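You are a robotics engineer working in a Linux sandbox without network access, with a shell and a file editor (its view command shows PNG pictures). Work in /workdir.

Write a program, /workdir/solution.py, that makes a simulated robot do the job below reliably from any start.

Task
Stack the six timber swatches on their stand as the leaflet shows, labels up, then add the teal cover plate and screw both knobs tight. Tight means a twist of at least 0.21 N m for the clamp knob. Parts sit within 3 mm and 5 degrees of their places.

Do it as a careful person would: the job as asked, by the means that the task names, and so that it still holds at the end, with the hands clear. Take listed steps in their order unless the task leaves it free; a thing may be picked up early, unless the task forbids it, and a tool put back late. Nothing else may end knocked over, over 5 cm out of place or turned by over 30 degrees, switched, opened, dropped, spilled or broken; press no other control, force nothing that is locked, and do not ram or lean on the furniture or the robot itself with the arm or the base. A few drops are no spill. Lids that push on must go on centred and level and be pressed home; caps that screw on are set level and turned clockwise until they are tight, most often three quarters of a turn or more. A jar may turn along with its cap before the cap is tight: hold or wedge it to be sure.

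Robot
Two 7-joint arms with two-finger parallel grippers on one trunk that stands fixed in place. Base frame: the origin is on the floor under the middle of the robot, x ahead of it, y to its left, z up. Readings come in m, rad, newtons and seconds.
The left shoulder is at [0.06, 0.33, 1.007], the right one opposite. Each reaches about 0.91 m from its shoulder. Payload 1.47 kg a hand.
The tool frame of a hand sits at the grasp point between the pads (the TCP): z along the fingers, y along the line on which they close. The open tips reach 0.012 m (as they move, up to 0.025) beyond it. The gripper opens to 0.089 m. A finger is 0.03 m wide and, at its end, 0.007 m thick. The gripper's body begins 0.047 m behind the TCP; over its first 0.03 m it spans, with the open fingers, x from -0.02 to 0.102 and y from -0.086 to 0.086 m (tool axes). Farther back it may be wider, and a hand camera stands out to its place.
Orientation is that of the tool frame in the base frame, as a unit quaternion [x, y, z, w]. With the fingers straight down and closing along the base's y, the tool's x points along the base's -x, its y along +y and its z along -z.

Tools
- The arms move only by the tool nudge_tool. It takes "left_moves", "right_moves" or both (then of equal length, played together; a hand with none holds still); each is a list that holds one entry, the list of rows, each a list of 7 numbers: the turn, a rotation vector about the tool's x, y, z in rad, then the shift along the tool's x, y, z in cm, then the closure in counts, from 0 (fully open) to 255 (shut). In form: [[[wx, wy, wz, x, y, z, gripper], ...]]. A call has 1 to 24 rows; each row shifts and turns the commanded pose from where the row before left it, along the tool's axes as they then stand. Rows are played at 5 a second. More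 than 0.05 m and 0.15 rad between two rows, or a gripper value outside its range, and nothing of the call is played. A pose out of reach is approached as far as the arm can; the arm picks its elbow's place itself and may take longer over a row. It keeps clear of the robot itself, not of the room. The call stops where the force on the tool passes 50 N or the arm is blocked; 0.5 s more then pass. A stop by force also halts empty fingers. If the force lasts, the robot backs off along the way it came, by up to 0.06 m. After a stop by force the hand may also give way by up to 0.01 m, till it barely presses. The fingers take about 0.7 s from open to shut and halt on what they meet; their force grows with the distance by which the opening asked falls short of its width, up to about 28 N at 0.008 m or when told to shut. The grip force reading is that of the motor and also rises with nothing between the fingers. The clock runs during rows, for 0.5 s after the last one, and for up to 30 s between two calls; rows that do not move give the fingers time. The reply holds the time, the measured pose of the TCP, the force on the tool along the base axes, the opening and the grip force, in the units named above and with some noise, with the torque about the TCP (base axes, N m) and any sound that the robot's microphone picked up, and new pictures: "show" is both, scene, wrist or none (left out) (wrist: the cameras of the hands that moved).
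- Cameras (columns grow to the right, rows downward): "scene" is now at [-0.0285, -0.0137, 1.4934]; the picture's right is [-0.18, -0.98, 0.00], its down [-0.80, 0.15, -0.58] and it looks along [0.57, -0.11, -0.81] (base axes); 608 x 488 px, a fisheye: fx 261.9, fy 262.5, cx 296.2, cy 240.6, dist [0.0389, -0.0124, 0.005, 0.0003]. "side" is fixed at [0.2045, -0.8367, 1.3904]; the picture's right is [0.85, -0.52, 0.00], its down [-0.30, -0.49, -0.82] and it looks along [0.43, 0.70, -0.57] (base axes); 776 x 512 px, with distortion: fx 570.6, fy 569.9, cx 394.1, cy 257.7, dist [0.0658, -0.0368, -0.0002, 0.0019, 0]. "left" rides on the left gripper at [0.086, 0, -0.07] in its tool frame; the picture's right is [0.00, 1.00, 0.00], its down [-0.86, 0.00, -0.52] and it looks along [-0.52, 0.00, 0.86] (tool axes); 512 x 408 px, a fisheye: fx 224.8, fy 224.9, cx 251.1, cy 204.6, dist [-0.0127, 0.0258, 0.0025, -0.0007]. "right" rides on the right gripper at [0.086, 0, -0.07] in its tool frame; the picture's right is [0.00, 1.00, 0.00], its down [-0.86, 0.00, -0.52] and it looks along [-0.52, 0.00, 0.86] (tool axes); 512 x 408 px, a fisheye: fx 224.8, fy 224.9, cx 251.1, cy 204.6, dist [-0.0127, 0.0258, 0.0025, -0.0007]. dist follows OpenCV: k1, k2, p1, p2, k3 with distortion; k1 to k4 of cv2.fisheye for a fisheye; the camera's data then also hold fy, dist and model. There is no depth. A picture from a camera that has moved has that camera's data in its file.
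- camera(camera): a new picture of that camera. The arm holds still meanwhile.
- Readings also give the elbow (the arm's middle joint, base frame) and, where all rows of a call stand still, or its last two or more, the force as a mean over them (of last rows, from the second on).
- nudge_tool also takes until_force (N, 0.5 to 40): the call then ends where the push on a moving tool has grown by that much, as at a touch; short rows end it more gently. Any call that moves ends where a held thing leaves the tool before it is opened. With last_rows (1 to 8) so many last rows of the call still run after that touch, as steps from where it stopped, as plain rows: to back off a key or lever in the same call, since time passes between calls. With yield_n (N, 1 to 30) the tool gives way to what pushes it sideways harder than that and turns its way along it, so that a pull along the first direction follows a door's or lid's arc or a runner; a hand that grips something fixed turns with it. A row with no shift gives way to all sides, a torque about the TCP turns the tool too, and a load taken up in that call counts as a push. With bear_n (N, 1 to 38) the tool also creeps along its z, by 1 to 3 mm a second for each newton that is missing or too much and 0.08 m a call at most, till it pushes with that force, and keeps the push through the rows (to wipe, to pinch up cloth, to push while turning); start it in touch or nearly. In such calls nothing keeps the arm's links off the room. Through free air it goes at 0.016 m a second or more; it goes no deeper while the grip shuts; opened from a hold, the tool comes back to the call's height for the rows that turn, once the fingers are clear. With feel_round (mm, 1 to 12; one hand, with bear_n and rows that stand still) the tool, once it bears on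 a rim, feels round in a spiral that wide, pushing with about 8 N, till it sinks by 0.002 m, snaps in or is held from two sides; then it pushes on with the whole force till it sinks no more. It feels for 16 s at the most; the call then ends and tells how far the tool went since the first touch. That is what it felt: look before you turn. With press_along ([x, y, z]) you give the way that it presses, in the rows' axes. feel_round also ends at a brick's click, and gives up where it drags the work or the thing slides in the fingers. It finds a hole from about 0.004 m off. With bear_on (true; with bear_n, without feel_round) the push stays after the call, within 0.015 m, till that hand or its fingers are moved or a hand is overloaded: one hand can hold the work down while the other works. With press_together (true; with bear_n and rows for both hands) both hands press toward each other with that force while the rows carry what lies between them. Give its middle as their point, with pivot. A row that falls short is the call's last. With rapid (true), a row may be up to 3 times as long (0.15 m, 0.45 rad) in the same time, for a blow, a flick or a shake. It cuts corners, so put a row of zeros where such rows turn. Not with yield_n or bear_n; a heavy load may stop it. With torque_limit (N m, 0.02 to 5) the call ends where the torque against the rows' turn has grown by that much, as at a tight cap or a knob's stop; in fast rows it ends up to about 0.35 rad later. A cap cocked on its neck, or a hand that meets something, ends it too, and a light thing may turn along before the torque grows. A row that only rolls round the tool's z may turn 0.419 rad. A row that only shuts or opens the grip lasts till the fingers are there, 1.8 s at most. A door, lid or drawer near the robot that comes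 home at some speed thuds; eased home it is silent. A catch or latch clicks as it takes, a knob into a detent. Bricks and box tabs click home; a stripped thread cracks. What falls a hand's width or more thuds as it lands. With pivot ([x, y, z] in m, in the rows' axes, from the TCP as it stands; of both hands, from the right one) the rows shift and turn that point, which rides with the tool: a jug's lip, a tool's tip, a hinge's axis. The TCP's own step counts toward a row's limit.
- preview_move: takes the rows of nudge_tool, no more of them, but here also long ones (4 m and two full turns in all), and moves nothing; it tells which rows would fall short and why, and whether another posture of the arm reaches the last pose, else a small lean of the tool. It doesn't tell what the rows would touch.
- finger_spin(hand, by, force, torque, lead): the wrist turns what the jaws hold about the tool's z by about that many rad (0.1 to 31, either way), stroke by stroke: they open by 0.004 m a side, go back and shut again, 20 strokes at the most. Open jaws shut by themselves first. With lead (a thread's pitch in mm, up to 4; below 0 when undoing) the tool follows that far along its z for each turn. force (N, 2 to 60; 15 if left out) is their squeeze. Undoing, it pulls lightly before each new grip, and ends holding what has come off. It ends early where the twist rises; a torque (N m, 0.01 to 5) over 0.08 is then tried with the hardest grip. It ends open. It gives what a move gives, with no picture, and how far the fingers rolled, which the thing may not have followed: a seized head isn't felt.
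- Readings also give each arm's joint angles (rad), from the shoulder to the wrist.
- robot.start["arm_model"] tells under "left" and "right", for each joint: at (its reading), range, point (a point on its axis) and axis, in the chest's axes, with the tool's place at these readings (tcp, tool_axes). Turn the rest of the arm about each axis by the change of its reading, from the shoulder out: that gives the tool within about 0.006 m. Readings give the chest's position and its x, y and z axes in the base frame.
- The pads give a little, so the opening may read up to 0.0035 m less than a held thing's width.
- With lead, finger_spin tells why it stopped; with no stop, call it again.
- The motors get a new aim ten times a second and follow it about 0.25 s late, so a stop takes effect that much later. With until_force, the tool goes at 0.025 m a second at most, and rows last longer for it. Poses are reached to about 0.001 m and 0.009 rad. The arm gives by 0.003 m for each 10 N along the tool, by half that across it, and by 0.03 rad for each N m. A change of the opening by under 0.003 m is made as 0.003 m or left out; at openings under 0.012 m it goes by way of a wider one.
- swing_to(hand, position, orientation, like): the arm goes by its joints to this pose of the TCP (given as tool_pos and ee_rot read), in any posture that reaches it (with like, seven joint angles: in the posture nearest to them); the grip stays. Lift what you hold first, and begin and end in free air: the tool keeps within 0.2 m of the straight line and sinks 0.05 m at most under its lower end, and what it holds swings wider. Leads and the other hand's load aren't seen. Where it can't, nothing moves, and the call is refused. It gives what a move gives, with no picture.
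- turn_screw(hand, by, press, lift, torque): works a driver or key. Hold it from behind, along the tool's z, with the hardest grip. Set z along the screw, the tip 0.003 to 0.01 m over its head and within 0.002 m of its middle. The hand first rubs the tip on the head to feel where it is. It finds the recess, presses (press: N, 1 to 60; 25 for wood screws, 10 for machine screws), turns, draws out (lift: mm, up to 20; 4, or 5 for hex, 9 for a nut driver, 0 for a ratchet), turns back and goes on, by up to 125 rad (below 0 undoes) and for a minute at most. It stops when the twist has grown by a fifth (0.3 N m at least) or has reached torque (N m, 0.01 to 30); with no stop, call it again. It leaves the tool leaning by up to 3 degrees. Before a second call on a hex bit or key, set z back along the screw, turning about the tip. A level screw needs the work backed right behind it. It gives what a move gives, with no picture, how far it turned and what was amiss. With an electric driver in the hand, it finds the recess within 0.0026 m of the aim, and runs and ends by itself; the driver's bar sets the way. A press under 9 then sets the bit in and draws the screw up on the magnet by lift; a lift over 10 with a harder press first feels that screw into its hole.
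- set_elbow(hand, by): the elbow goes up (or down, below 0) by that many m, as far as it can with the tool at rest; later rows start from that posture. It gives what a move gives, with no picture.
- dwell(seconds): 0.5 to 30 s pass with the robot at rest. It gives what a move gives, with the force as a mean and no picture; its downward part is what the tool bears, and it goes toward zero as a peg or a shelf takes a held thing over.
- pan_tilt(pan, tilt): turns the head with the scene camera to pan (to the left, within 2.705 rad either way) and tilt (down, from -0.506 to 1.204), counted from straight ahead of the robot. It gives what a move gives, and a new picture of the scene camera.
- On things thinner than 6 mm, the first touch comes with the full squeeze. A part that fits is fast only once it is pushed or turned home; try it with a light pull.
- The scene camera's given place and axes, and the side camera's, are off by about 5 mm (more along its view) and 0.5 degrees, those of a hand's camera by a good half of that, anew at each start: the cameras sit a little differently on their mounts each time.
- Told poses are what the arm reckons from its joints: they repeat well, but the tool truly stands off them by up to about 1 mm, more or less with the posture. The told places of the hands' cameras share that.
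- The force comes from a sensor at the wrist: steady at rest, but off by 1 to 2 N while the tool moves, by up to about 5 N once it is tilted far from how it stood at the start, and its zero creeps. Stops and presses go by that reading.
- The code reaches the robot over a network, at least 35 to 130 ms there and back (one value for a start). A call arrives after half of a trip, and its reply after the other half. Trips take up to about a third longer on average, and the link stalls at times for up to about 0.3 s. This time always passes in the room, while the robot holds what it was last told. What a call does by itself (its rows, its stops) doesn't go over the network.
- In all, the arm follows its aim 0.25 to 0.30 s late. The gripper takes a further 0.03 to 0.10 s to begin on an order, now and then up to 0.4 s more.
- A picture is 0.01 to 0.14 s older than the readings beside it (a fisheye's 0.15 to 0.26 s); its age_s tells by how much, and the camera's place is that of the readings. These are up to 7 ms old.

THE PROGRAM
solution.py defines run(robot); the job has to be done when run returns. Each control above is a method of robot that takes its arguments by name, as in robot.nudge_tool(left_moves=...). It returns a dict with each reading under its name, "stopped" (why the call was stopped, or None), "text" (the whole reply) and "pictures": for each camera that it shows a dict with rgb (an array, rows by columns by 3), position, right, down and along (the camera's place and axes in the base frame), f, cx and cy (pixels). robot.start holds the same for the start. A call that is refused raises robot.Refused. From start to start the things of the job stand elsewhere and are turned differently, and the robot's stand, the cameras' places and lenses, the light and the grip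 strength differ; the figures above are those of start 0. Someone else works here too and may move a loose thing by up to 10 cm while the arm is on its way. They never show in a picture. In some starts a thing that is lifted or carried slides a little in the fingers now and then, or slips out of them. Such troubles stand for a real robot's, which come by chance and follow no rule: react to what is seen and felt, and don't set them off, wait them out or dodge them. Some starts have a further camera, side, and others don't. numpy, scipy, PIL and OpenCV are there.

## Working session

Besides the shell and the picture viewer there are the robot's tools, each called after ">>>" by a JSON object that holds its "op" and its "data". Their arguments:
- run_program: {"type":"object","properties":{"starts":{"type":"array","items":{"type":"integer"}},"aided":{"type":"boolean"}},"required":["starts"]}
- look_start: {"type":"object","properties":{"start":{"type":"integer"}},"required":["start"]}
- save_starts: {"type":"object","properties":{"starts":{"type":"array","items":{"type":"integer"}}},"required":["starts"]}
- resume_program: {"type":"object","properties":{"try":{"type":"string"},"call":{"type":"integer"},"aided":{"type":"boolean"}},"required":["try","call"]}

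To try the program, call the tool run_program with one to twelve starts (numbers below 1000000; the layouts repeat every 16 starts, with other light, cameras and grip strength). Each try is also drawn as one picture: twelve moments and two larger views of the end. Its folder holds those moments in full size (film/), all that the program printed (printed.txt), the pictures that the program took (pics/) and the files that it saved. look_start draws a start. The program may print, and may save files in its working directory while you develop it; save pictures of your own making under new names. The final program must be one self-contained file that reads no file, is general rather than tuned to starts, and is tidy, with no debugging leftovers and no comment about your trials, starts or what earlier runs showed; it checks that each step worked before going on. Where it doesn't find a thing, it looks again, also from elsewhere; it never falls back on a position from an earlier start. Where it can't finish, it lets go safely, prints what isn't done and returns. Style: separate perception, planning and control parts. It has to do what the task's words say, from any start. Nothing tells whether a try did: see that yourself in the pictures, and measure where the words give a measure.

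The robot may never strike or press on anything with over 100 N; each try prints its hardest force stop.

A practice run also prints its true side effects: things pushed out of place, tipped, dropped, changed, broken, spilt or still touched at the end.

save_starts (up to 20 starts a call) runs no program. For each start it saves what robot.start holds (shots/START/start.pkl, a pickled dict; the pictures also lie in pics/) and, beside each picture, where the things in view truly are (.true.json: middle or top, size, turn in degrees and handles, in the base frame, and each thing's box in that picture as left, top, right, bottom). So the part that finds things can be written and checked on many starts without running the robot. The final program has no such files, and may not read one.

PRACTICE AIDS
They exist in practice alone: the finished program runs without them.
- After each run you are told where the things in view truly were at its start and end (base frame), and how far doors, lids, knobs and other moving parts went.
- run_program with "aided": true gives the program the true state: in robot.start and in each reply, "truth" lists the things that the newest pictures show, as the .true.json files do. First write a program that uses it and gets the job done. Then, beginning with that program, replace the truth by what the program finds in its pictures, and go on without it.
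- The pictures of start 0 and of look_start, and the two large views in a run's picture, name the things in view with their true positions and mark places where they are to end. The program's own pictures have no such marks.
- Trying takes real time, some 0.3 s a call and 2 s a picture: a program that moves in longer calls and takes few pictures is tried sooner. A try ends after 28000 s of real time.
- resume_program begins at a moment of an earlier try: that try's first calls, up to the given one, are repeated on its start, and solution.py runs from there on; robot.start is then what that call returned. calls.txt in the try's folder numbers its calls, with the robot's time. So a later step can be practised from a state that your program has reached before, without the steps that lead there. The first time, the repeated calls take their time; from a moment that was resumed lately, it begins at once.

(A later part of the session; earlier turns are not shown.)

```bash
cd /workdir/dev; cat p0_model.py p3_find.py
```

```text
"""Stacks six timber swatches and a cover plate on their stand and screws both knobs tight.

The leaflet's order is longest swatch first, with the labelled ends stepping back like a stair.
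The studs lie beyond the reach of an upright hand, so the stand is drawn closer, the stack is
built by the right hand (the left one passes parts over), and the stand is slid back again.

Sections: geometry, perception, planning, control, the job.
"""
from collections import Counter
from dataclasses import dataclass, replace
from functools import cached_property
from itertools import product

import cv2
import numpy as np
from scipy.spatial.transform import Rotation

# ======================================================================================
# Geometry. Metres and radians; poses are 4x4 matrices in the base frame. A part's frame
# sits in the middle of its top face, z up, x towards its label end.
# ======================================================================================

UP = np.array([0.0, 0.0, 1.0])
BENCH_HEIGHT = 0.74            # usual bench height; the seed for the measured one
FARTHEST = 0.86                # the hands get at nothing that lies farther ahead
HOLE_INSET, HOLE_PITCH, HOLE_RADIUS = 0.022, 0.056, 0.0047
STUD_X = (-0.090, -0.034)      # along the stand
STUD_RADIUS, STUD_HEIGHT = 0.0039, 0.093
THREAD_PITCH = 0.00125
BOSS_RADIUS = 0.0085           # of the brass insert that a knob stands on
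FULL_GAP = 0.0888


def wrap(angle, period=2 * np.pi):
    return (angle + period / 2) % period - period / 2


def unit(v):
    return v / (np.linalg.norm(v, axis=-1, keepdims=True) + 1e-12)


def rigid(shift=(0, 0, 0), turn=(0, 0, 0)):
    """A pose from a position and a rotation vector, or many poses from arrays of them."""
    pose = np.tile(np.eye(4), (*np.broadcast_shapes(np.shape(shift), np.shape(turn))[:-1], 1, 1))
    pose[..., :3, :3] = Rotation.from_rotvec(turn).as_matrix()
    pose[..., :3, 3] = shift
    return pose


def level(position, yaw):
    return rigid(position, (0, 0, yaw))


def hand_pose(position, yaw, lean=0.0):
    """Fingers down, camera towards `yaw`; `lean` swings the fingertips towards the camera side."""
    return level(position, yaw) @ rigid(turn=(np.pi, 0, 0)) @ rigid(turn=(0, lean, 0))


def shifted(pose, offset):
    return rigid(offset) @ pose


def apply(pose, points):
    return np.asarray(points) @ pose[:3, :3].T + pose[:3, 3]


def carried(poses, points):
    """Points as they lie at each of the poses: shape (..., points, 3)."""
    return points @ np.swapaxes(poses[..., :3, :3], -1, -2) + poses[..., None, :3, 3]


def inverse(pose):
    return np.linalg.inv(pose)


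def yaw_of(pose):
    return np.arctan2(pose[1, 0], pose[0, 0])


def tilt_of(poses):
    """The angle between z and straight up."""
    return np.arccos(np.clip(poses[..., 2, 2], -1, 1))


def turn_between(a, b):
    return Rotation.from_matrix(a[:3, :3].T @ b[:3, :3]).as_rotvec()


def distance(a, b):
    """Distance between two poses over the bench."""
    return np.linalg.norm(a[:2, 3] - b[:2, 3])


def rectangle(x0, x1, y0, y1):
    return np.array([[x0, y0], [x1, y0], [x1, y1], [x0, y1]])


def polygon(radius, corners, phase=0.0):
    angles = phase + 2 * np.pi * np.arange(corners) / corners
    return radius * np.stack([np.cos(angles), np.sin(angles)], 1)


def depth_inside(outline, points):
    """How far points lie inside a convex, anticlockwise outline."""
    inward = unit(np.roll(outline, -1, 0) - outline)[:, ::-1] * (-1, 1)
    return (points[..., :2] @ inward.T - (outline * inward).sum(1)).min(-1)


def trace(outline, spacing):
    """Points along a closed outline, clear of its corners, with their tangents and side numbers."""
    points, tangents, sides = [], [], []
    for side, (a, b) in enumerate(zip(outline, np.roll(outline, -1, 0))):
        count = max(1, int(np.linalg.norm(b - a) / spacing))
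        for share in (np.arange(count) + 1) / (count + 1):
            points.append([*(a + share * (b - a)), 0.0])
            tangents.append([*unit(b - a), 0.0])
            sides.append(side)
    return np.array(points), np.array(tangents), np.array(sides)


def tip_reach(gap):
    """How far the fingertips stand out beyond the TCP; they swing on links as the jaws move."""
    return np.sqrt(0.055 ** 2 - ((gap - 0.018) / 2) ** 2) - 0.0297


@dataclass(eq=False)
class Shape:
    """An upright prism with holes, a printed mark and studs on its top face."""
    kind: str
    length: float
    width: float
    height: float
    symmetry: float                # smallest turn that maps it onto itself
    outline: np.ndarray
    holes: tuple = ()
    hole_radius: float = HOLE_RADIUS
    mark: np.ndarray = None
    studs: tuple = ()
    undercut: float = 0.0          # the flanks end this far above the foot

    @property
    def foot(self):
        """The point of the underside in the midst of the holes."""
        return np.array([np.mean(self.holes), 0.0, -self.height])

    @property
    def middle(self):
        return -self.height / 2 * UP

    @cached_property
    def turns(self):
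        """The turns that leave it looking the same."""
        return rigid(turn=np.arange(0, 2 * np.pi - 0.01, self.symmetry)[:, None] * UP)

    @cached_property
    def rims(self):
        """Points around the top and the foot."""
        rim = np.vstack([trace(self.outline, 0.02)[0], np.pad(self.outline, ((0, 0), (0, 1)))])
        return np.vstack([rim, rim - self.height * UP])


def board(kind, length, height, symmetry, mark=None):
    first = HOLE_INSET - length / 2
    return Shape(kind, length, 0.05, height, symmetry, rectangle(-length / 2, length / 2, -0.025, 0.025),
                 holes=(first, first + HOLE_PITCH), mark=mark)


def swatch(length):
    return board("swatch", length, 0.012, 2 * np.pi, rectangle(length / 2 - 0.016, length / 2 - 0.003, -0.019, 0.019))


KNOB = Shape("knob", 0.0285, 0.0285, 0.0167, np.pi / 4, polygon(0.0153, 8, np.pi / 8),
             holes=(0.0,), hole_radius=0.0043, undercut=0.0045)
SHAPES = {
    "stand": Shape("stand", 0.25, 0.10, 0.013, 2 * np.pi, rectangle(-0.125, 0.125, -0.05, 0.05),
                   mark=rectangle(-0.0555, 0.0555, -0.046, -0.0294), studs=STUD_X, undercut=0.003),
    "ipe": swatch(0.22), "teak": swatch(0.20), "cedar": swatch(0.18),
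    "oak": swatch(0.16), "larch": swatch(0.14), "pine": swatch(0.12),
    "cover": board("cover", 0.10, 0.008, np.pi),
    "first knob": KNOB, "second knob": KNOB,
}
LAYERS = ("ipe", "teak", "cedar", "oak", "larch", "pine", "cover")
KNOBS = ("first knob", "second knob")


def seat(name):
    """Where a part belongs, in the stand's frame."""
    if name in KNOBS:
        return rigid((STUD_X[KNOBS.index(name)], 0, seat("cover")[2, 3] + KNOB.height))
    top = sum(SHAPES[layer].height for layer in LAYERS[:LAYERS.index(name) + 1])
    return rigid((STUD_X[0] - SHAPES[name].holes[0], 0, top))


# ---- Telling whether a fit shows the part ----

LENGTHWISE = ("hole", "mark", "label end", "hole end")     # the features that pin a board down along its length


def shows_label(shape, pose, view):
    """Whether a swatch is white on its label and brown before and beside it; this pins down its length."""
    def blueness(xs, ys):
        points = apply(pose, [[[x, y, 0.0] for y in ys] for x in xs])
        colour = sample(view.rgb, view.project(points)).mean(1) + 6
        return np.log(colour[:, 2] / colour[:, 0])[view.sees(points).all(1)]

    start, across = shape.mark[0, 0], (-0.016, -0.012, -0.008, 0.008, 0.012, 0.016)
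    wood = blueness(np.arange(start - 0.006, -shape.length / 2 + 0.006, -0.004), across)
    label, rim = (blueness(start + np.array([0.004, 0.0065, 0.009]), ys) for ys in (across, (-0.022, 0.022)))
    if len(wood) < 6 or not len(label) or not len(rim):
        return False
    brown = np.median(wood)
    step = label.mean() - brown
    return step > 0.15 and max(wood.max(), rim.mean()) - brown < 0.65 * step


def is_convincing(shape, fit, view):
    """Whether a fit shows this very part, face up: its outline, its holes or studs and, on a swatch, its length."""
    if fit.count() < 20 or fit.support() < 0.65:
        return False
    if shape.kind == "stand":
        return fit.count("stud", "mark") >= 8 and fit.support("stud", "mark") > 0.55
    if shape.kind == "knob":
        return fit.count("side") >= 8 and fit.support("side") > 0.7 and fit.support("hole") > 0.5
    if fit.count("hole") < 24 or fit.support("hole") < 0.68:
        return False
    return shape.kind == "cover" or (fit.count("mark") >= 5 and fit.support("mark") > 0.5
                                     and shows_label(shape, fit.pose, view))


def is_plausible(shape, fit):
    """A milder test, for a known part that the fingers hide or shade."""
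    return fit.support() > 0.45 if shape.kind == "knob" else min(fit.support(), fit.support(*LENGTHWISE)) > 0.55


def fit_held(shape, guess, view):
    """Fits a part between the jaws, where it can only have slid or pivoted along the pads."""
    turn = max(shape.turns, key=lambda turn: abs((guess @ turn)[:3, 1] @ view.tool[:3, 1]))
    near, wide = (fit_shape(shape, guess @ turn, [view], HELD, {0: along, 2: 0.004, 4: pitch})
                  for along, pitch in ((0.006, 0.06), (0.016, 0.2)))
    fit = wide if wide.support() > near.support() + 0.05 else near
    held = inverse(view.tool) @ fit.pose
    x, y = unit(held[:3, 0] * (1, 0, 1)), np.sign(held[1, 1]) * np.array([0, 1, 0])
    held[:3] = np.column_stack([x, y, np.cross(x, y), held[:3, 3] * (1, 0, 1)])
    return replace(fit, pose=view.tool @ held @ inverse(turn))


# ---- The scene ----

class Scene:
    """What is known of the bench: the poses of the stand and the loose parts, and what is on the studs."""

    def __init__(self):
        self.bench = BENCH_HEIGHT
        self.outline = None
        self.poses = {}
        self.fallen = set()            # those among them that do not simply lie face up on the bench
        self.stacked = []
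        self.last_seen = {}            # of the parts that have gone missing

    def missing(self):
        return [name for name in SHAPES if name not in self.poses and name not in self.stacked]

    def next_part(self):
        return next((name for name in LAYERS + KNOBS if name not in self.stacked), None)

    def uppermost_fallen(self):
        return max(sorted(self.fallen), key=lambda name: apply(self.poses[name], SHAPES[name].middle)[2])

    def take(self, name):
        """Strikes a part off the bench and returns its pose, if that was known."""
        self.fallen.discard(name)
        return self.poses.pop(name, None)

    def lose(self, name, guess=None):
        known = self.take(name)
        self.last_seen[name] = known if guess is None else guess
        if name in self.stacked:
            self.stacked.remove(name)

    def lying(self, name, pose):
        """The pose flat on the bench that is nearest to the given one."""
        return level((*pose[:2, 3], self.bench + SHAPES[name].height), yaw_of(pose))

    def place_of(self, name):
        return self.poses["stand"] @ seat(name)

    def on_studs(self, name, pose):
        """Whether the part whose turn it is has the studs through its holes, at any height."""
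        if name != self.next_part() or "stand" not in self.poses or tilt_of(pose) > 0.25:
            return False
        holes = apply(inverse(self.poses["stand"]) @ pose, [(x, 0, -SHAPES[name].height / 2) for x in SHAPES[name].holes])
        return all(np.hypot(np.abs(x - np.array(STUD_X)).min(), y) < 0.003 and z < STUD_HEIGHT for x, y, z in holes)

    def solids(self, but=(), stand=None):
        """Boxes of everything that lies about or is stacked."""
        poses, stand = dict(self.poses), self.poses.get("stand") if stand is None else stand
        if stand is not None:
            poses.update({name: stand @ seat(name) for name in self.stacked})
        return [solid(SHAPES[name], pose) for name, pose in poses.items() if name not in but]

    def studs(self):
        """A box round both studs, if it is known where they are."""
        low, high = np.array([STUD_X[0] - 0.005, -0.005, 0]), np.array([STUD_X[1] + 0.005, 0.005, STUD_HEIGHT])
        return [(self.poses["stand"], low, high)] if "stand" in self.poses else []

    # -- Parts that lie flat --

    def refit(self, name, view, guess, reach=0.008, hidden=()):
        """Fits a part that lies on the bench."""
        solids = [*self.solids((name,), guess if name == "stand" else None), *hidden]
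        search = {0: reach, 1: reach, 5: 0.4 if name in KNOBS else 0.06}
        return fit_shape(SHAPES[name], self.lying(name, guess), [view], LYING * (1, 1, 2, 1, 1, 1), search, solids)

    def shows(self, name, fit, view):
        """Whether a fit shows this very part; a stack hides what tells the stand's ends apart, and does so itself."""
        layers = [layer for layer in self.stacked if layer in LAYERS]
        if name == "stand" and layers:
            return fit.count() >= 40 and fit.support() > 0.7 and self.shows_seated(layers[-1], view, fit.pose)
        return is_convincing(SHAPES[name], fit, view) and not (name in LAYERS and self.is_propped_up(name, fit, view))

    def is_propped_up(self, name, fit, view):
        """Whether a board fits clearly better when it is allowed to tilt or to lie higher."""
        if fit.support() > 0.92:
            return False
        free = fit_shape(SHAPES[name], fit.pose, [view], FALLEN, None, self.solids((name,)))
        return free.support() > fit.support() + 0.08 and (tilt_of(free.pose) > 0.05 or (free.pose - fit.pose)[2, 3] > 0.004)

    def confirm(self, name, view):
        """Measures a part anew; false where the view does not show it near its known place."""
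        if name in self.fallen:
            pose, middle = self.borne_out(name, self.poses[name], [view]), SHAPES[name].middle
            return pose is not None and np.linalg.norm(apply(pose, middle) - apply(self.poses[name], middle)) < 0.006
        fit = self.refit(name, view, self.poses[name])
        if not self.shows(name, fit, view):
            note("unconfirmed", name, show(fit)) #dbg
            return False
        note("confirm", name, diff(self.poses[name], fit.pose), show(fit), truth_diff(name, fit.pose)) #dbg
        self.poses[name] = fit.pose
        return True

    def is_still_there(self, name, view):
        """Whether a view from just above a part shows it where it was."""
        if name in self.fallen:
            return True
        fit = self.refit(name, view, self.poses[name], 0.004)
        note("still", name, diff(self.poses[name], fit.pose), "%.2f %.2f" % (fit.support(), fit.support(*LENGTHWISE))) #dbg
        return is_plausible(SHAPES[name], fit) and distance(fit.pose, self.poses[name]) < 0.004

    def forget_moved(self, view):
        """Drops the parts whose known places the view shows well, but without them."""
        for name, pose in list(self.poses.items()):
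            if name not in self.fallen and np.linalg.norm(view.camera[:3, 3] - pose[:3, 3]) < 0.35:
                fit = self.refit(name, view, pose, 0.004)
                if fit.count() >= (24 if name in KNOBS else 50) and fit.support() < 0.5:
                    note("forget", name, show(fit)) #dbg
                    self.lose(name)

    def find_missing(self, views, but=None):
        """Searches the views for missing parts that lie flat and enters them; true if there are any."""
        plan, missing = BenchPlan(views, self.bench + 0.011), self.missing()
        if self.outline is None:
            self.outline = plan.bench_outline()
        for name in (name for name in missing if name != but):
            shape = SHAPES[name]
            taken = [(SHAPES[other], pose) for other, pose in self.poses.items()]
            fits = [self.convincing_fit(name, views, level((*place, self.bench + shape.height), yaw + end))
                    for place, yaw in plan.candidates(shape, self.outline, taken, 4)
                    for end in ((0, np.pi) if shape.symmetry > np.pi else (0,))]
            if any(fits):
                self.poses[name] = max(filter(None, fits), key=Fit.support).pose
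                note("found", name, self.poses[name][:3, 3], truth_diff(name, self.poses[name])) #dbg
        return self.missing() != missing

    def convincing_fit(self, name, views, guess):
        """The fit from the nearest view that gives a convincing one."""
        for view in sorted(views, key=lambda v: np.linalg.norm(v.camera[:3, 3] - guess[:3, 3]))[:2]:
            fit = self.refit(name, view, guess, 0.015)
            if self.shows(name, fit, view):
                return fit
        return None

    # -- Parts on the studs --

    def fit_stacked(self, name, view, stand, hidden=()):
        """Fits a part on the studs, which leave it free only in height and, if it is a knob, in its turn."""
        search = {2: 0.008, 5: 0.4} if name in KNOBS else {0: 0.002, 1: 0.002}
        spread = np.array([0.0007, 0.0007, 0.004, 0.003, 0.003, 0.5 if name in KNOBS else 0.02])
        return fit_shape(SHAPES[name], stand @ seat(name), [view], spread, search, [*self.solids((name,), stand), *hidden])

    def shows_seated(self, name, view, stand, hidden=(), play=0.004):
        """Whether the view shows a layer within `play` of its place on a stand at this pose."""
        fit = self.fit_stacked(name, view, stand, hidden)
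        off = inverse(stand @ seat(name)) @ fit.pose
        if play < 0.004 or hidden: note("seat?", name, diff(stand @ seat(name), fit.pose), show(fit)) #dbg
        return fit.count("side") >= 8 and fit.support("side", "label end", "hole end", "mark") > 0.7 and \
            np.abs(off[:3, 3]).max() < play and tilt_of(off) < 0.04

    def knob_on_stud(self, name, view):
        """The pose of a knob that the view shows on its stud, or None."""
        fit, place = self.fit_stacked(name, view, self.poses["stand"]), self.place_of(name)
        note("knob", name, diff(place, fit.pose), show(fit)) #dbg
        shown = fit.count("side") >= 20 and fit.support("side") > 0.55 and fit.support("hole") > 0.55
        return fit.pose if shown and distance(fit.pose, place) < 0.003 and fit.pose[2, 3] > place[2, 3] - 0.003 else None

    def stand_has_moved(self, view, hidden):
        """Whether a view from beside the stand fails to show it, or the top of its stack, in the known place."""
        stand, layers = self.poses["stand"], [layer for layer in self.stacked if layer in LAYERS]
        if layers:
            return not self.shows_seated(layers[-1], view, stand, hidden)
        fit = self.refit("stand", view, stand, 0.004, hidden)
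        note("staging", diff(stand, fit.pose), show(fit)) #dbg
        return fit.support() < 0.65 or distance(stand, fit.pose) > 0.003

    # -- Parts that have fallen --

    def silhouettes(self, name, views):
        """What the views say of a part, once all else that is known is taken into account."""
        explained = {kind: self.solids([name, *(other for other in SHAPES if SHAPES[other].kind != kind)])
                     for kind in ("stand", "swatch", "cover", "knob")}
        explained["knob"] += self.studs()
        if "stand" in self.poses:
            mark = np.pad(SHAPES["stand"].mark, ((0, 0), (0, 1)))
            explained["cover"].append((self.poses["stand"], mark.min(0) - 0.002, mark.max(0) + 0.002))
        return Silhouettes(SHAPES[name], views, self.bench, self.outline, explained)

    def borne_out(self, name, guess, views):
        """The pose of a fallen part near the guess, if the views bear one out."""
        if name in KNOBS:
            return guess if self.silhouettes(name, views).agreement(guess) > 0.25 else None
        fit = fit_fallen(SHAPES[name], guess, views, self.solids((name,)))
        note("fallen fit", name, diff(guess, fit.pose), show(fit)) #dbg
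        return fit.pose if fit.support() > 0.75 and fit.count(*LENGTHWISE) >= 15 and fit.support(*LENGTHWISE) > 0.65 else None

    def find_on_studs(self, name, views):
        """The pose of the part whose turn it is, if it has slid down the studs or hangs on them."""
        if name != self.next_part() or "stand" not in self.poses:
            return None
        if name in KNOBS:
            return next((pose for view in views if (pose := self.knob_on_stud(name, view)) is not None), None)
        heights = np.arange(0, STUD_HEIGHT + 0.006 - seat(name)[2, 3], 0.01)
        fits = [fit_shape(SHAPES[name], shifted(self.place_of(name), height * UP), views, FALLEN, {2: 0.006, 4: 0.15},
                          self.solids()) for height in heights]
        best = max(fits, key=Fit.support)
        note("on studs?", name, diff(self.place_of(name), best.pose), show(best)) #dbg
        whole = best.support() > 0.75 and best.support("mark", "label end") > 0.6
        return best.pose if whole and self.on_studs(name, best.pose) else None

    def find_fallen(self, name, views):
        """Searches the views for a part in any pose. Enters it where they show it closely; else notes where to look."""
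        pose = self.find_on_studs(name, views)
        if pose is not None and (name in KNOBS or (pose - self.place_of(name))[2, 3] < 0.0025):
            self.stacked.append(name)
            return True
        if pose is None:
            guess = self.last_seen[name] = self.silhouettes(name, views).search()
            close = [view for view in views if np.linalg.norm(view.camera[:3, 3] - guess[:3, 3]) < 0.29]
            note("guess", name, guess[:3, 3], np.degrees(tilt_of(guess)), len(close)) #dbg
            pose = self.borne_out(name, guess, close) if len(close) >= 2 else None
        if pose is not None:
            self.poses[name] = pose
            self.fallen.add(name)
            note("found fallen", name, pose[:3, 3], np.degrees(tilt_of(pose)), truth_diff(name, rigid(apply(pose, SHAPES[name].middle)))) #dbg
        return pose is not None
```

```bash
cd /workdir/dev; cat p1_perception.py; cat dbg.py; cat L
```

```text
# ======================================================================================
# Perception
# ======================================================================================

GAMMA = 2.2


def ramp(x, zero, one):
    return np.clip((x - zero) / (one - zero), 0, 1)


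def sample(image, pixels, method=cv2.INTER_LINEAR):
    """Values of an image at pixel positions of shape (rows, columns, 2)."""
    return cv2.remap(image, np.ascontiguousarray(pixels, np.float32), None, method, borderMode=cv2.BORDER_REPLICATE)


def solid(shape, pose):
    """A part as a box that can hide things: pose, lower corner, upper corner."""
    half = np.array([shape.length / 2, shape.width / 2, 0.0]) + 0.002
    return pose, -half - shape.height * UP, half


class View:
    """One picture of a hand camera. `mount` is the hand's shared correction of the camera's told place."""

    def __init__(self, picture, tool, gap, mount):
        self.rgb = picture["rgb"].astype(np.float32)
        self.light = (self.rgb / 255) ** GAMMA     # the lens blurs light, so edges are located in linear light
        self.focal = np.array([picture["f"], picture["fy"]])
        self.centre = np.array([picture["cx"], picture["cy"]])
        self.dist = np.asarray(picture["dist"])
        self.told = np.eye(4)
        self.told[:3] = np.column_stack([picture[k] for k in ("right", "down", "along", "position")])
        self.tool, self.gap, self.mount = tool, gap, mount
        smooth = cv2.GaussianBlur(self.rgb, (0, 0), 0.9)
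        scale = 8 * (smooth.mean(2, keepdims=True) + 30)
        dx, dy = cv2.Sobel(smooth, -1, 1, 0) / scale, cv2.Sobel(smooth, -1, 0, 1) / scale
        self.tensor = np.stack([(dx * dx).mean(2), (dx * dy).mean(2), (dy * dy).mean(2)], -1)

    @property
    def camera(self):
        return self.told @ rigid(self.mount[:3], self.mount[3:])

    def bend(self, angles):
        return angles * np.polyval([*self.dist[::-1], 1.0], angles ** 2)

    def project(self, points, camera=None):
        camera = self.camera if camera is None else camera
        local = (points - camera[:3, 3]) @ camera[:3, :3]
        radial = np.linalg.norm(local[..., :2], axis=-1) + 1e-12
        bent = self.bend(np.arctan2(radial, local[..., 2]))
        return self.centre + self.focal * local[..., :2] * (bent / radial)[..., None]

    def on_plane(self, height):
        """Where the ray of each pixel meets a level plane."""
        flat = (np.moveaxis(np.indices(self.rgb.shape[:2])[::-1], 0, -1) - self.centre) / self.focal
        angles = np.linspace(0, 1.4, 100)
        angle = np.interp(np.linalg.norm(flat, axis=-1), self.bend(angles), angles)[..., None]
        rays = np.concatenate([unit(flat) * np.sin(angle), np.cos(angle)], -1) @ self.camera[:3, :3].T
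        return self.camera[:3, 3] + rays * (height - self.camera[2, 3]) / np.minimum(rays[..., 2:], -1e-3)

    def hand_solids(self):
        half, tip = self.gap / 2, tip_reach(self.gap)
        solids = [(self.tool, np.array([-0.03, -0.06, -0.07]), np.array([0.031, 0.06, -0.047]))]
        for pose in (self.tool, self.tool @ rigid(turn=(0, 0, np.pi))):
            solids.append((pose, np.array([-0.018, half - 0.002, tip - 0.06]), np.array([0.018, half + 0.014, tip + 0.002])))
            solids.append((pose, np.array([-0.02, min(half, 0.02) - 0.004, -0.07]), np.array([0.02, half + 0.035, tip - 0.038])))
        return solids

    def sees(self, points, solids=()):
        """Which points lie in the picture, hidden neither by the hand nor by the given boxes."""
        pixels = self.project(points)
        size = np.array(self.rgb.shape[1::-1])
        seen = np.all((pixels > 5) & (pixels < size - 6), axis=-1)
        seen &= np.linalg.norm((pixels - self.centre) / self.focal, axis=-1) < 1.08
        return seen & ~self.hidden(points, [*self.hand_solids(), *solids])

    def hidden(self, points, solids):
        """Which points lie behind any of the boxes."""
        hidden = np.zeros(points.shape[:-1], bool)
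        for pose, low, high in solids:
            back = inverse(pose)
            eye = apply(back, self.camera[:3, 3])
            ray = apply(back, points) - eye + 1e-12
            a, b = (low - eye) / ray, (high - eye) / ray
            enter, leave = np.minimum(a, b).max(-1), np.maximum(a, b).min(-1)
            hidden |= (enter < leave) & (enter < 1) & (leave > 0)
        return hidden

    def contrast(self, pixels, normals):
        """Relative change of colour per pixel across the given directions."""
        t = sample(self.tensor, pixels)
        nx, ny = normals[..., 0], normals[..., 1]
        return np.sqrt(np.maximum(t[..., 0] * nx * nx + 2 * t[..., 1] * nx * ny + t[..., 2] * ny * ny, 0))

    def edge_offsets(self, pixels, normals, span):
        """Sub-pixel offset along each normal to the edge within `span` pixels, and that edge's contrast."""
        steps = np.arange(-span - 3, span + 3.01, 0.5)
        line = pixels[:, None] + steps[None, :, None] * normals[:, None]
        along = normals[:, None, ::-1] * (1, -1)
        profile = sum(sample(self.light, line + k * along, cv2.INTER_CUBIC) for k in (-1, 0, 1)) / 3
        taps = np.arange(-5, 6) * 0.5
        kernel = taps * np.exp(-0.5 * (taps / 0.7) ** 2)
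        slope = cv2.filter2D(profile, -1, kernel[None] / (kernel @ taps))[:, 5:-5]
        strength = np.sqrt((slope ** 2).mean(2))
        before, here, after = strength[:, :-2], strength[:, 1:-1], strength[:, 2:]
        offsets = steps[6:-6]
        peaks = np.where((here >= before) & (here > after), here * np.exp(-0.5 * (offsets / span) ** 2), 0)
        best = (np.arange(len(pixels)), peaks.argmax(1))
        fine = 0.25 * (after[best] - before[best]) / np.maximum(2 * here[best] - before[best] - after[best], 1e-9)
        mean = np.maximum(profile.mean((1, 2)), 1e-4)
        contrast = (peaks[best] > 0) * here[best] / (GAMMA * mean * (1 + 30 / (255 * mean ** (1 / GAMMA))))
        return offsets[best[1]] + np.clip(fine, -0.25, 0.25), contrast


# ---- Edge models and their fit to pictures ----

@dataclass
class Edges:
    """Points on those edges of a part that one view shows, in the part's frame."""
    view: View
    points: np.ndarray
    normals: np.ndarray            # in the picture
    feature: np.ndarray
    found: np.ndarray = None       # pixels where the picture has the edge
    weight: np.ndarray = None

    def pixels(self, pose, camera=None):
        return self.view.project(apply(pose, self.points), camera)

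    def measure(self, pose, span):
        pixels = self.pixels(pose)
        offsets, contrast = self.view.edge_offsets(pixels, self.normals, span)
        self.found = pixels + offsets[:, None] * self.normals
        self.weight = ramp(contrast, 0.012, 0.06)

    def misses(self, pose, camera=None):
        return ((self.pixels(pose, camera) - self.found) * self.normals).sum(1)


def visible_edges(shape, pose, view, solids=()):
    """The edges to expect in a view; seen from below, a part shows its mirror image without the mark."""
    eye = apply(inverse(pose), view.camera[:3, 3])
    if eye[2] < shape.middle[2]:
        mirror = rigid(2 * shape.middle, (np.pi, 0, 0))
        edges = visible_edges(replace(shape, kind="underside", mark=None), pose @ mirror, view, solids)
        return replace(edges, points=apply(mirror, edges.points))

    def normals_at(points, tangents):
        step = view.project(apply(pose, points + 1e-4 * tangents)) - view.project(apply(pose, points))
        return unit(step[:, ::-1] * (1, -1))

    top, tangents, sides = trace(shape.outline, 0.003 if shape.kind == "knob" else 0.005)
    foot = top - (shape.height - shape.undercut) * UP
    names = np.array(["side", "label end", "side", "hole end"])[sides] if len(shape.outline) == 4 else np.full(len(top), "side")
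    facing = ((eye - top) * np.cross(tangents, UP)).sum(1) > 0

    def pixels_from_top(points):
        apart = view.project(apply(pose, points)) - view.project(apply(pose, top))
        return np.abs((apart * normals_at(top, tangents)).sum(1))

    # Two edges that lie close in the picture blur into each other, so neither is used.
    flank = pixels_from_top(foot)
    use_top, use_foot = ~facing | (flank > 3.5) | (flank < 0.6), facing & (flank > 3.5)
    if shape.kind == "swatch":
        use_top &= (names != "label end") | (pixels_from_top(top - (shape.length / 2 - shape.mark[1, 0], 0, 0)) > 4.5)
    groups = [(top[use_top], tangents[use_top], names[use_top]), (foot[use_foot], tangents[use_foot], names[use_foot])]
    face_on = unit(eye)[2] > 0.25
    for x in shape.holes if face_on else ():
        rim = polygon(1.0, 16)
        points = np.column_stack([shape.hole_radius * rim + (x, 0), np.zeros(16)])
        groups.append((points, np.column_stack([-rim[:, 1], rim[:, 0], np.zeros(16)]), np.full(16, "hole")))
    if shape.mark is not None and face_on:
        points, tangents, _ = trace(shape.mark, 0.005)
        inner = (np.abs(points[:, 0]) < shape.length / 2 - 0.005) & (np.abs(points[:, 1]) < shape.width / 2 - 0.005)
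        groups.append((points[inner], tangents[inner], np.full(inner.sum(), "mark")))
    for x in shape.studs:
        axis = np.array([[x, 0, z] for z in np.arange(0.01, STUD_HEIGHT - 0.004, 0.006)])
        if np.linalg.norm(eye[:2] - axis[0, :2]) > 0.04:
            across = STUD_RADIUS * unit(np.cross(eye - axis[0], UP))
            groups += [(axis + sign * across, np.tile(UP, (len(axis), 1)), np.full(len(axis), "stud")) for sign in (1, -1)]
    points, tangents, names = (np.concatenate(column) for column in zip(*groups))
    seen = view.sees(apply(pose, points), solids)
    return Edges(view, points[seen], normals_at(points, tangents)[seen], names[seen])


def robust_step(residuals, count, weights, spread, offset):
    """One Gauss-Newton step on edge misses in pixels, with a Gaussian prior of the given spread."""
    base = residuals(np.zeros(count))
    jacobian = np.stack([(residuals(1e-5 * axis) - base) / 1e-5 for axis in np.eye(count)], 1)
    step = np.zeros(count)
    for softness in (6.0, 2.0, 0.8, 0.4, 0.4):
        w = weights / (1 + ((base + jacobian @ step) / softness) ** 2) / 0.5 ** 2
        system = jacobian.T @ (jacobian * w[:, None]) + np.diag(spread ** -2.0)
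        step = -np.linalg.solve(system, jacobian.T @ (w * base) + offset / spread ** 2)
    return step


@dataclass
class Fit:
    pose: np.ndarray
    shown: dict                    # per feature: how many of its points the views show
    matched: dict                  # and how many of these lie on an edge in the picture

    def support(self, *features):
        features = features or self.shown
        return sum(self.matched.get(f, 0) for f in features) / max(sum(self.shown.get(f, 0) for f in features), 1)

    def count(self, *features):
        return sum(self.shown.get(f, 0) for f in features or self.shown)


# How far a part may be from its guess: shift along and turn about its own x, y, z.
LYING = np.array([0.01, 0.01, 0.0003, 0.001, 0.001, 0.1])
FALLEN = np.array([0.01, 0.01, 0.01, 0.1, 0.1, 0.1])
HELD = np.array([0.01, 0.001, 0.003, 0.004, 0.05, 0.01])


def search_pose(edge_sets, pose, ranges):
    """The pose on a grid about the guess whose edges meet most contrast. `ranges`: axis -> half width."""
    axes = list(ranges)
    rates = [[(e.pixels(pose @ rigid(*np.split(1e-4 * np.eye(6)[axis], 2))) - e.pixels(pose)) / 1e-4 for axis in axes]
             for e in edge_sets]
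    ticks = []
    for i, axis in enumerate(axes):
        speed = max(np.percentile(np.linalg.norm(rate[i], axis=1), 80) for rate in rates)
        ticks.append(np.linspace(-1, 1, 2 * int(np.clip(ranges[axis] * speed / 1.3, 1, 12)) + 1) * ranges[axis])
    grid = np.stack(np.meshgrid(*ticks), -1).reshape(-1, len(axes))
    score = 0
    for edges, rate in zip(edge_sets, rates):
        pixels = edges.pixels(pose) + np.tensordot(grid, np.array(rate), 1)
        score = score + np.tanh(edges.view.contrast(pixels, edges.normals) / 0.08).sum(1)
    step = np.zeros(6)
    step[axes] = grid[score.argmax()]
    return pose @ rigid(step[:3], step[3:])


def fit_shape(shape, guess, views, spread=LYING, search=None, solids=()):
    """Fits a part's edges to the pictures, starting from a guessed pose."""
    def edges_at(pose):
        return [e for e in (visible_edges(shape, pose, view, solids) for view in views) if len(e.points) >= 6]

    pose, edge_sets = guess, edges_at(guess)
    if search and edge_sets:
        pose = search_pose(edge_sets, pose, search)
    for span in (2.5, 2.0, 1.5):
        edge_sets = edges_at(pose)
        if not edge_sets:
            return Fit(guess, {}, {})
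        for edges in edge_sets:
            edges.measure(pose, span)
        offset = np.concatenate([(inverse(guess) @ pose)[:3, 3], turn_between(guess, pose)])
        step = robust_step(lambda d: np.concatenate([e.misses(pose @ rigid(d[:3], d[3:])) for e in edge_sets]),
                           6, np.concatenate([e.weight for e in edge_sets]), spread, offset)
        pose = pose @ rigid(step[:3], step[3:])
    features = np.concatenate([e.feature for e in edge_sets])
    matched = np.concatenate([(np.abs(e.misses(pose)) < 0.9) * np.minimum(2 * e.weight, 1) for e in edge_sets])
    return Fit(pose, {f: (features == f).sum() for f in set(features)},
               {f: matched[features == f].sum() for f in set(features)})




# ---- development helpers ----
import pickle, os, sys
np.set_printoptions(precision=4, suppress=True, linewidth=220)
DBG = dict(truth={}, n=0, time=0.0, calls=0, verbose=False)
def note(*a):
    line = ' '.join(['[%d %.0f]' % (DBG['calls'], DBG['time']), *[str(np.round(x, 4) if isinstance(x, (float, np.floating, np.ndarray)) else x) for x in a]])
    if DBG.get('job'):
        with open('log.txt', 'a') as f: f.write(line + '\n')
    elif not DBG.get('quiet'): _print(line)
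_print = print
def print(*a, **k):
    if DBG.get('job'): note('>>', *a)
    _print(*a, **k)
def show(f): return ' '.join('%s:%d/%.2f' % (k.replace(' end', 'E'), f.shown[k], f.support(k)) for k in sorted(map(str, f.shown)))
def diff(a, b):
    return 'd(%s|%s)' % (' '.join('%.1f' % v for v in 1000 * (inverse(a) @ b)[:3, 3]), ' '.join('%.0f' % v for v in 1000 * turn_between(a, b)))
def truth_diff(name, pose):
    key = 'swatch stand' if name == 'stand' else 'clamp' if name in KNOBS else name
    c = [t for t in DBG['truth'].get('all', []) if t['name'].startswith(key)]
    if not c: return ''
    t = min(c, key=lambda t: np.linalg.norm(np.array(t['centre'][:2]) - pose[:2, 3]))
    return 'T(%.1f %.1f %.1f)' % (*(1000 * (pose[:2, 3] - t['centre'][:2])), np.degrees(wrap(yaw_of(pose) - np.radians(t['yaw']) + (np.pi / 8 if name in KNOBS else 0), min(np.pi, SHAPES[name].symmetry))))
def trace_move(arm, target, options):
    if True:
        note('   ', arm.side[0], target[:3, 3], diff(target, arm.pose), 'F', arm.read('ft_force'), arm.read('ft_torque'), 'g', arm.gap, options or '', (arm.reading['stopped'] or '')[:110])
def keep_view(arm, view):
    if 'truth' in arm.reading: DBG['truth']['all'] = arm.reading['truth']
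    job = DBG.get('job')
    if job is None: return
    with open('view_%04d.pkl' % DBG['calls'], 'wb') as f:
        pickle.dump(dict(pic=arm.reading['pictures'][arm.side], tool=view.tool, gap=view.gap, mount=arm.mount.copy(), side=arm.side, poses=dict(job.scene.poses), stacked=list(job.scene.stacked), fallen=set(job.scene.fallen),
                         load=job.load and (job.load.name, job.load.pose.copy()), bench=job.scene.bench, outline=job.scene.outline, truth=arm.reading.get('truth')), f)
class Counting:
    def __init__(s, robot): s._r = robot; s.start = robot.start; s.Refused = robot.Refused
    def __getattr__(s, k):
        f = getattr(s._r, k)
        def call(*a, **kw):
            r = f(*a, **kw); DBG['calls'] += 1; DBG['time'] = r.get('time', DBG['time'])
            for key in r:
                if 'sound' in key or 'hear' in key: note('SOUND', r[key])
            return r
        return call
def checkpoint(job, tag):
    st = dict(scene=job.scene.__dict__, home=job.home, tight=job.tight, measured=job.measured, load=job.load and (job.load.name, job.load.pose, job.load.fallen), active=job.active and job.active.side,
              arms={s: (a.mount, a.opening) for s, a in job.arms.items()}, calls=DBG['calls'])
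    pickle.dump(st, open('cp_%s.pkl' % tag.replace(' ', '_'), 'wb'))
def resume(job, robot):
    DBG['job'] = job; DBG['verbose'] = VERBOSE
    c = Counting(robot)
    for a in job.arms.values(): a.robot = c
    if RESUME:
        st = pickle.load(open(RESUME, 'rb')); job.scene.__dict__.update(st['scene']); job.home = st['home']; job.tight = st.get('tight', []); job.measured = st.get('measured'); job.load = st['load'] and Load(*st['load'])
        job.active = job.arms.get(st['active']); DBG['calls'] = st['calls']
        for s, (m, o) in st['arms'].items(): job.arms[s].mount[:] = m; job.arms[s].opening = o
    return job

CHAOS = 0
def chaos(job, arm, target, studs=False):
    if not CHAOS or not job.load or np.allclose(target, arm.aim): return
    rng = DBG.setdefault('rng', np.random.default_rng(int(arm.robot.start['pictures']['scene']['rgb'].sum())))
    length = np.linalg.norm((target - arm.aim)[:3, 3])
    if DBG.get('drops', 0) >= 6 or rng.random() > CHAOS * (.7 if studs else min(1, .15 + length / .15)): return
    DBG['drops'] = DBG.get('drops', 0) + 1
    poses = path(arm.side, arm.aim, target, .003 if studs else .012)
    arm.play(list(poses[:rng.integers(len(poses)) + 1]))
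    note('CHAOS', job.load.name, (arm.pose @ job.load.pose)[:3, 3], 'studs' if studs else '')
    arm.jaws(job.load.width + .02); arm.rise(.02); arm.jaws(0)
    job.check_load(arm)
#!/bin/bash
# L run [from] [to] : condensed log
awk -v a=${2:-0} -v b=${3:-99999} '{n=substr($1,2)+0} n>=a && n<=b' /workdir/runs/$1/log.txt | grep -vE '^\[[0-9]+ [0-9]+\]     ' | grep -E "${P:-SLIPPED|CHAOS|>>|move |forget|unconf|found|BLOCKED|returned|guess|slide|fallen|agreement|on studs}" | cut -c1-${W:-170}
```

```bash
cd /workdir/dev; cat p2b_colour.py; cat kin.py; cat dv.py
```

```text
# ---- Finding parts by their colours ----

def materials(colours, seen):
    """How much colours look like each material. They are taken relative to the pale blue bench top,
    which cancels the colour cast."""
    red, green, blue = np.moveaxis(np.log(colours + 6), -1, 0)
    blueness, greenness = blue - red, green - (red + blue) / 2
    bright = seen & (blue > np.percentile(blue[seen], 50))
    top = bright & (blueness >= np.percentile(blueness[bright], 60))
    blueness, greenness, lightness = (x - np.median(x[top]) for x in (blueness, greenness, green))
    teal = ramp(greenness, 0.025, 0.06) * ramp(blueness, -0.3, -0.2)
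    wood = ramp(blueness, -0.3, -0.42)
    grey = ramp(blueness, -0.08, -0.14) * (1 - wood) * (1 - teal) * ramp(lightness, 0.1, 0.0)
    black = ramp(lightness, -0.95, -1.15) * (1 - wood)
    return {"bench": ramp(blueness, -0.14, -0.08) * (1 - teal) * ramp(lightness, -1.2, -0.8), "swatch": wood,
            "cover": teal, "stand": grey, "knob": np.maximum(grey * ramp(lightness, -0.1, -0.3), black), "black": black}


class BenchPlan:
    """Views merged into a plan from above that tells for each cell how much it looks like each material."""
    CELL = 0.003

    def __init__(self, views, height):
        self.cells = np.stack(np.meshgrid(np.arange(0.38, 0.98, self.CELL), np.arange(-0.85, 0.65, self.CELL), [height],
                                          indexing="ij"), -1)[:, :, 0]
        looks, weights = [], []
        for view in views:
            seen = view.sees(self.cells)
            looks.append(materials(sample(cv2.GaussianBlur(view.rgb, (0, 0), 0.8), view.project(self.cells)), seen))
            weights.append(seen * unit(view.camera[:3, 3] - self.cells)[..., 2] ** 6)
        self.share = {material: (sum(w * look[material] for w, look in zip(weights, looks)) / (sum(weights) + 1e-6))
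                      .astype(np.float32) for material in looks[0]}

    def bench_outline(self):
        """Corners of the bench top, anticlockwise."""
        mask = cv2.morphologyEx((self.share["bench"] > 0.6).astype(np.uint8), cv2.MORPH_OPEN, np.ones((5, 5), np.uint8))
        _, labels, stats, _ = cv2.connectedComponentsWithStats(mask)
        top = self.cells[labels == 1 + stats[1:, cv2.CC_STAT_AREA].argmax()]
        return cv2.convexHull(top[:, :2].astype(np.float32))[:, 0].astype(float)

    def candidates(self, shape, outline, taken, count):
        """Likely poses of a shape on the bench top, best first, away from the parts in `taken`."""
        material = self.share[shape.kind].copy()
        for other, pose in taken:
            local = np.abs(apply(inverse(pose), self.cells))
            material[(local[..., 0] < other.length / 2 + 0.003) & (local[..., 1] < other.width / 2 + 0.003)] = 0
        reach = int(np.hypot(shape.length, shape.width) / 2 / self.CELL) + 5
        offsets = np.moveaxis(np.mgrid[-reach:reach + 1, -reach:reach + 1], 0, -1) * self.CELL
        yaws = np.arange(0, min(shape.symmetry, np.pi), np.radians(15 if shape.kind == "knob" else 5))
        responses = []
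        for yaw in yaws:
            beyond = np.abs(offsets @ level((0, 0, 0), yaw)[:2, :2]) - (shape.length / 2, shape.width / 2)
            inside, rim = beyond.max(-1) < 0, (beyond.max(-1) > 0.003) & (beyond.max(-1) < 0.012)
            ends = rim & (beyond[..., 1] < 0)
            kernel = inside / inside.sum() - 0.5 * rim / rim.sum() - 0.3 * ends / ends.sum()
            responses.append(cv2.filter2D(material, -1, kernel, borderType=cv2.BORDER_CONSTANT))
        best, best_yaw = np.max(responses, 0) * on_worktop(outline, self.cells), yaws[np.argmax(responses, 0)]
        for _ in range(count):
            cell = np.unravel_index(best.argmax(), best.shape)
            if best[cell] < 0.25:
                return
            yield self.cells[cell][:2], best_yaw[cell]
            best[np.linalg.norm(self.cells - self.cells[cell], axis=-1) < 0.03] = 0


def on_worktop(outline, points):
    """Which points are over the part of the bench that the hands can get at."""
    return (depth_inside(outline, points) > 0) & (points[..., 0] < FARTHEST)


# ---- Finding a fallen part in any pose ----

def prism_surface(outline, top, bottom, spacing):
    """Points on a prism, and their normals scaled by the area that each stands for."""
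    rim, tangents, _ = trace(outline, spacing)
    girth = np.linalg.norm(outline - np.roll(outline, 1, 0), axis=1).sum()
    reach = int(outline.max() / spacing)
    cells = np.mgrid[-reach:reach + 1, -reach:reach + 1, 0:1].reshape(3, -1).T * spacing
    cells = cells[depth_inside(outline, cells) > spacing / 3]
    face = np.vstack([cells, rim])
    areas = np.repeat([spacing ** 2, girth / len(rim) * spacing / 2], [len(cells), len(rim)])[:, None]
    flank = np.cross(tangents, UP) * girth / len(rim) * (top - bottom) / 2
    return (np.vstack([face + top * UP, face + bottom * UP, rim + top * UP, rim + bottom * UP]),
            np.vstack([areas * UP, -areas * UP, flank, flank]))


def surface(shape):
    """A part's surface as points, scaled normals and whether each point is of brass."""
    if shape.kind != "knob":
        points, normals = prism_surface(shape.outline, 0.0, -shape.height, 0.0125)
        return points, normals, np.zeros(len(points), bool)
    body = prism_surface(0.91 * shape.outline, -0.001, shape.undercut - shape.height + 0.001, 0.0045)    # blur thins dark things
    boss = prism_surface(polygon(BOSS_RADIUS - 0.001, 10), shape.undercut - shape.height, 0.001 - shape.height, 0.0045)
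    boss[1][:, 2] -= 0.7 * np.linalg.norm(boss[1][:, :2], axis=1)     # the body hides the boss from above
    points, normals = (np.vstack(pair) for pair in zip(body, boss))
    brass, radius = np.arange(len(points)) >= len(body[0]), np.linalg.norm(points[:, :2], axis=1)
    shown = np.where(brass, normals[:, 2] < 0, (normals[:, 2] >= 0) | (radius > BOSS_RADIUS)) & (radius > 0.003)
    return points[shown], normals[shown], brass[shown]


class Silhouettes:
    """For each pixel of some views: does it speak for a part being there (1), against it (-1), or neither?

    `explained` gives, for each material, the boxes of the known things that have its colour.
    """

    def __init__(self, shape, views, bench, outline, explained):
        self.shape, self.views, self.bench, self.outline = shape, views, bench, outline
        self.points, self.normals, self.brass = surface(shape)
        self.evidence = [self.read(view, explained) for view in views]

    def read(self, view, explained):
        """Evidence for the part's own colour and for brass, which has the colour of wood."""
        ground = view.on_plane(self.bench)
        seen = view.sees(ground)
        share = materials(cv2.GaussianBlur(view.rgb, (0, 0), 0.6), seen)
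        counts = {kind: (depth_inside(self.outline, ground) > 0) & ~view.hidden(ground, explained[kind])
                  for kind in (self.shape.kind, "swatch")}
        if self.shape.kind == "knob":      # on the grey plate, only black counts
            counts["knob"] &= (share["black"] > 0.5) | ~view.hidden(ground, explained["stand"])
        layers = [np.minimum(2 * share[kind] - 1, counts[kind]) * seen for kind in (self.shape.kind, "swatch")]
        return np.stack(layers, -1).astype(np.float32)

    def votes(self, poses):
        """The evidence at each point of the part in each view, and the share of the pictures that it stands for."""
        points, normals = carried(poses, self.points), self.normals @ np.swapaxes(poses[:, :3, :3], 1, 2)
        votes, weights = [], []
        for view, evidence in zip(self.views, self.evidence):
            sight = view.camera[:3, 3] - points
            values = sample(evidence, view.project(points))
            votes.append(np.where(self.brass, values[..., 1], values[..., 0]))
            weights.append(np.maximum((sight * normals).sum(-1), 0) / np.linalg.norm(sight, axis=-1) ** 3)
        return np.hstack(votes), np.hstack(weights)

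    def agreement(self, pose):
        votes, weights = self.votes(pose[None])
        note("agreement", np.average(votes, weights=weights)) #dbg
        return np.average(votes, weights=weights)

    def likely_places(self, count):
        """The places over the bench where the views agree best on the part's colour."""
        step = self.shape.width / 5
        places = np.mgrid[0.4:FARTHEST:step, -0.75:0.55:step, self.bench + 0.007:self.bench + 0.11:step]
        places = np.moveaxis(places, 0, -1).reshape(-1, places.shape[-1], 3)
        places = places[on_worktop(self.outline, places[:, 0])]
        colour = sum(sample(cv2.GaussianBlur(evidence.max(-1) if self.brass.any() else evidence[..., 0], (0, 0), 3),
                            view.project(places)) for view, evidence in zip(self.views, self.evidence))
        return places.reshape(-1, 3)[np.argsort(-colour.ravel())[:count]]

    def search(self):
        """The pose with most evidence, bred from random ones. A knob always rests on one of its faces."""
        shape, random, count = self.shape, np.random.default_rng(0), 1200
        square = rigid(turn=Rotation.create_group("O").as_rotvec())
        poses = rigid(random.choice(self.likely_places(120), 3 * count), random.uniform(0, 2 * np.pi, (3 * count, 1)) * UP)
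        poses, centring = poses @ random.choice(square, 3 * count), rigid(-shape.middle)
        for scale in np.geomspace(1, 0.04, 30):
            gaps = carried(poses @ centring, shape.rims)[..., 2].min(1) - self.bench
            poses[:, 2, 3] -= np.where(gaps < 0.005, gaps, 0)
            votes, weights = self.votes(poses @ centring)
            best = poses[np.argsort(-(votes * weights).sum(1))[:count // 12]]
            parents = random.choice(best, count)
            shifts, turns = random.normal(size=(2, count, 3)) * scale * shape.width / 5
            turns /= np.array([shape.width, shape.length, shape.length]) / 2
            children = parents @ rigid(shifts, turns[:, :1] * parents[:, 2, :3] if shape.kind == "knob" else turns)
            children[::6] = children[::6] @ random.choice(square, count // 6)
            poses = np.vstack([best, children])
        return best[0] @ centring


def fit_fallen(shape, guess, views, solids):
    """Fits the edges of a board that may lie either way round and either way up."""
    ways = [np.zeros(3), np.pi * UP, (np.pi, 0, 0), (0, np.pi, 0)]
    guesses = [guess @ rigid(shape.middle, turn) @ rigid(-shape.middle) for turn in ways]
    if shape.kind == "cover":
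        guesses = [min(guesses, key=tilt_of)]
    fits = []
    for pose in guesses:
        for search in ({2: 0.005, 3: 0.15, 4: 0.05}, {0: 0.004, 1: 0.003, 2: 0.003}):
            fit = fit_shape(shape, pose, views, FALLEN, search, solids)
            pose = fit.pose
        fits.append(fit)
    return max(fits, key=lambda fit: sum(fit.matched.values()) - 0.5 * fit.count())


import pickle, json, glob, numpy as np
from scipy.spatial.transform import Rotation as Rot
def truth(i):
    th={}
    for f in glob.glob(f'/workdir/shots/{i}/pics/*.true.json'):
        for t in json.load(open(f))['things']:
            th[(t['name'],tuple(t['centre']))]=t
    return [th[k] for k in sorted(th)]
def start(i): return pickle.load(open(f'/workdir/shots/{i}/start.pkl','rb'))
import pickle, json, glob, sys, os
src=''.join(open(f'/workdir/dev/{f}').read() for f in sorted(os.listdir('/workdir/dev')) if f[0]=='p' and f[1].isdigit() and f.endswith('.py'))
src+=open('/workdir/dev/dbg.py').read()
open('/tmp/sol_all.py','w').write(src)
exec(compile(src,'/tmp/sol_all.py','exec'))
np.set_printoptions(precision=4, suppress=True, linewidth=200)
def truth(i):
    th={}
    for f in glob.glob(f'/workdir/shots/{i%16}/pics/*.true.json'):
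        for t in json.load(open(f))['things']: th[(t['name'],tuple(t['centre']))]=t
    out={}; k=0
    for key in sorted(th):
        t=th[key]; n=t['name'].split()[0]
        if n=='swatch': n='stand'
        if n=='clamp': n=KNOBS[k]; k+=1
        out[n]=level([*t['centre'][:2],.74+SHAPES[n].height],np.radians(t['yaw']))
    return out
def load(run,side,mount=None):
    mount=np.zeros(6) if mount is None else mount
    vs=[]
    for l in pickle.load(open(f'/workdir/runs/{run}/log_{side}.pkl','rb')):
        T=np.eye(4); T[:3,3],T[:3,:3]=l['pose']
        v=View(l['pic'],T,l['reply'][side+'_finger_gap'],mount); v.tag=l['tag']; vs.append(v)
    return vs
def overlay(v,things,k=2,solids=(),mask=False):
    im=cv2.resize(v.rgb[...,::-1].astype(np.uint8),None,fx=k,fy=k,interpolation=cv2.INTER_CUBIC)
    for n,T in things.items():
        e=visible_edges(SHAPES[n],T,v,solids)
        for q in e.pixels(T): cv2.circle(im,tuple(np.round(((q+.5)*k-.5)*16).astype(int)),16,(0,0,255),-1,cv2.LINE_AA,4)
    if mask:
        a=np.stack(np.meshgrid(np.linspace(-1.3,1.3,130),np.linspace(-1,1,100)),-1).reshape(-1,2); r=np.linalg.norm(a,axis=1,keepdims=True)
        X=apply(v.camera,np.hstack([a/r*np.sin(r),np.cos(r)])*.3)
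        for q in v.project(X[~v.sees(X,solids)]): cv2.circle(im,tuple(np.round(q*k).astype(int)),1,(0,255,0),-1)
    return im
def tile(ims,n,path='/tmp/a.png'):
    ims=list(ims); ims+=[np.zeros_like(ims[0])]*(-len(ims)%n)
    cv2.imwrite(path,np.vstack([np.hstack(ims[i:i+n]) for i in range(0,len(ims),n)]))

def loadview(run,n):
    d=pickle.load(open(f'/workdir/runs/{run}/view_{n:04d}.pkl','rb'))
    v=View(d['pic'],d['tool'],d['gap'],d['mount']); sc=Scene(); sc.poses=d['poses']; sc.stacked=d['stacked']; sc.fallen=d.get('fallen',set()); sc.bench=d['bench']; sc.outline=d['outline']
    v.d=d; return v,sc
def viewnums(run): return sorted(int(f[-8:-4]) for f in glob.glob(f'/workdir/runs/{run}/view_*.pkl'))
```

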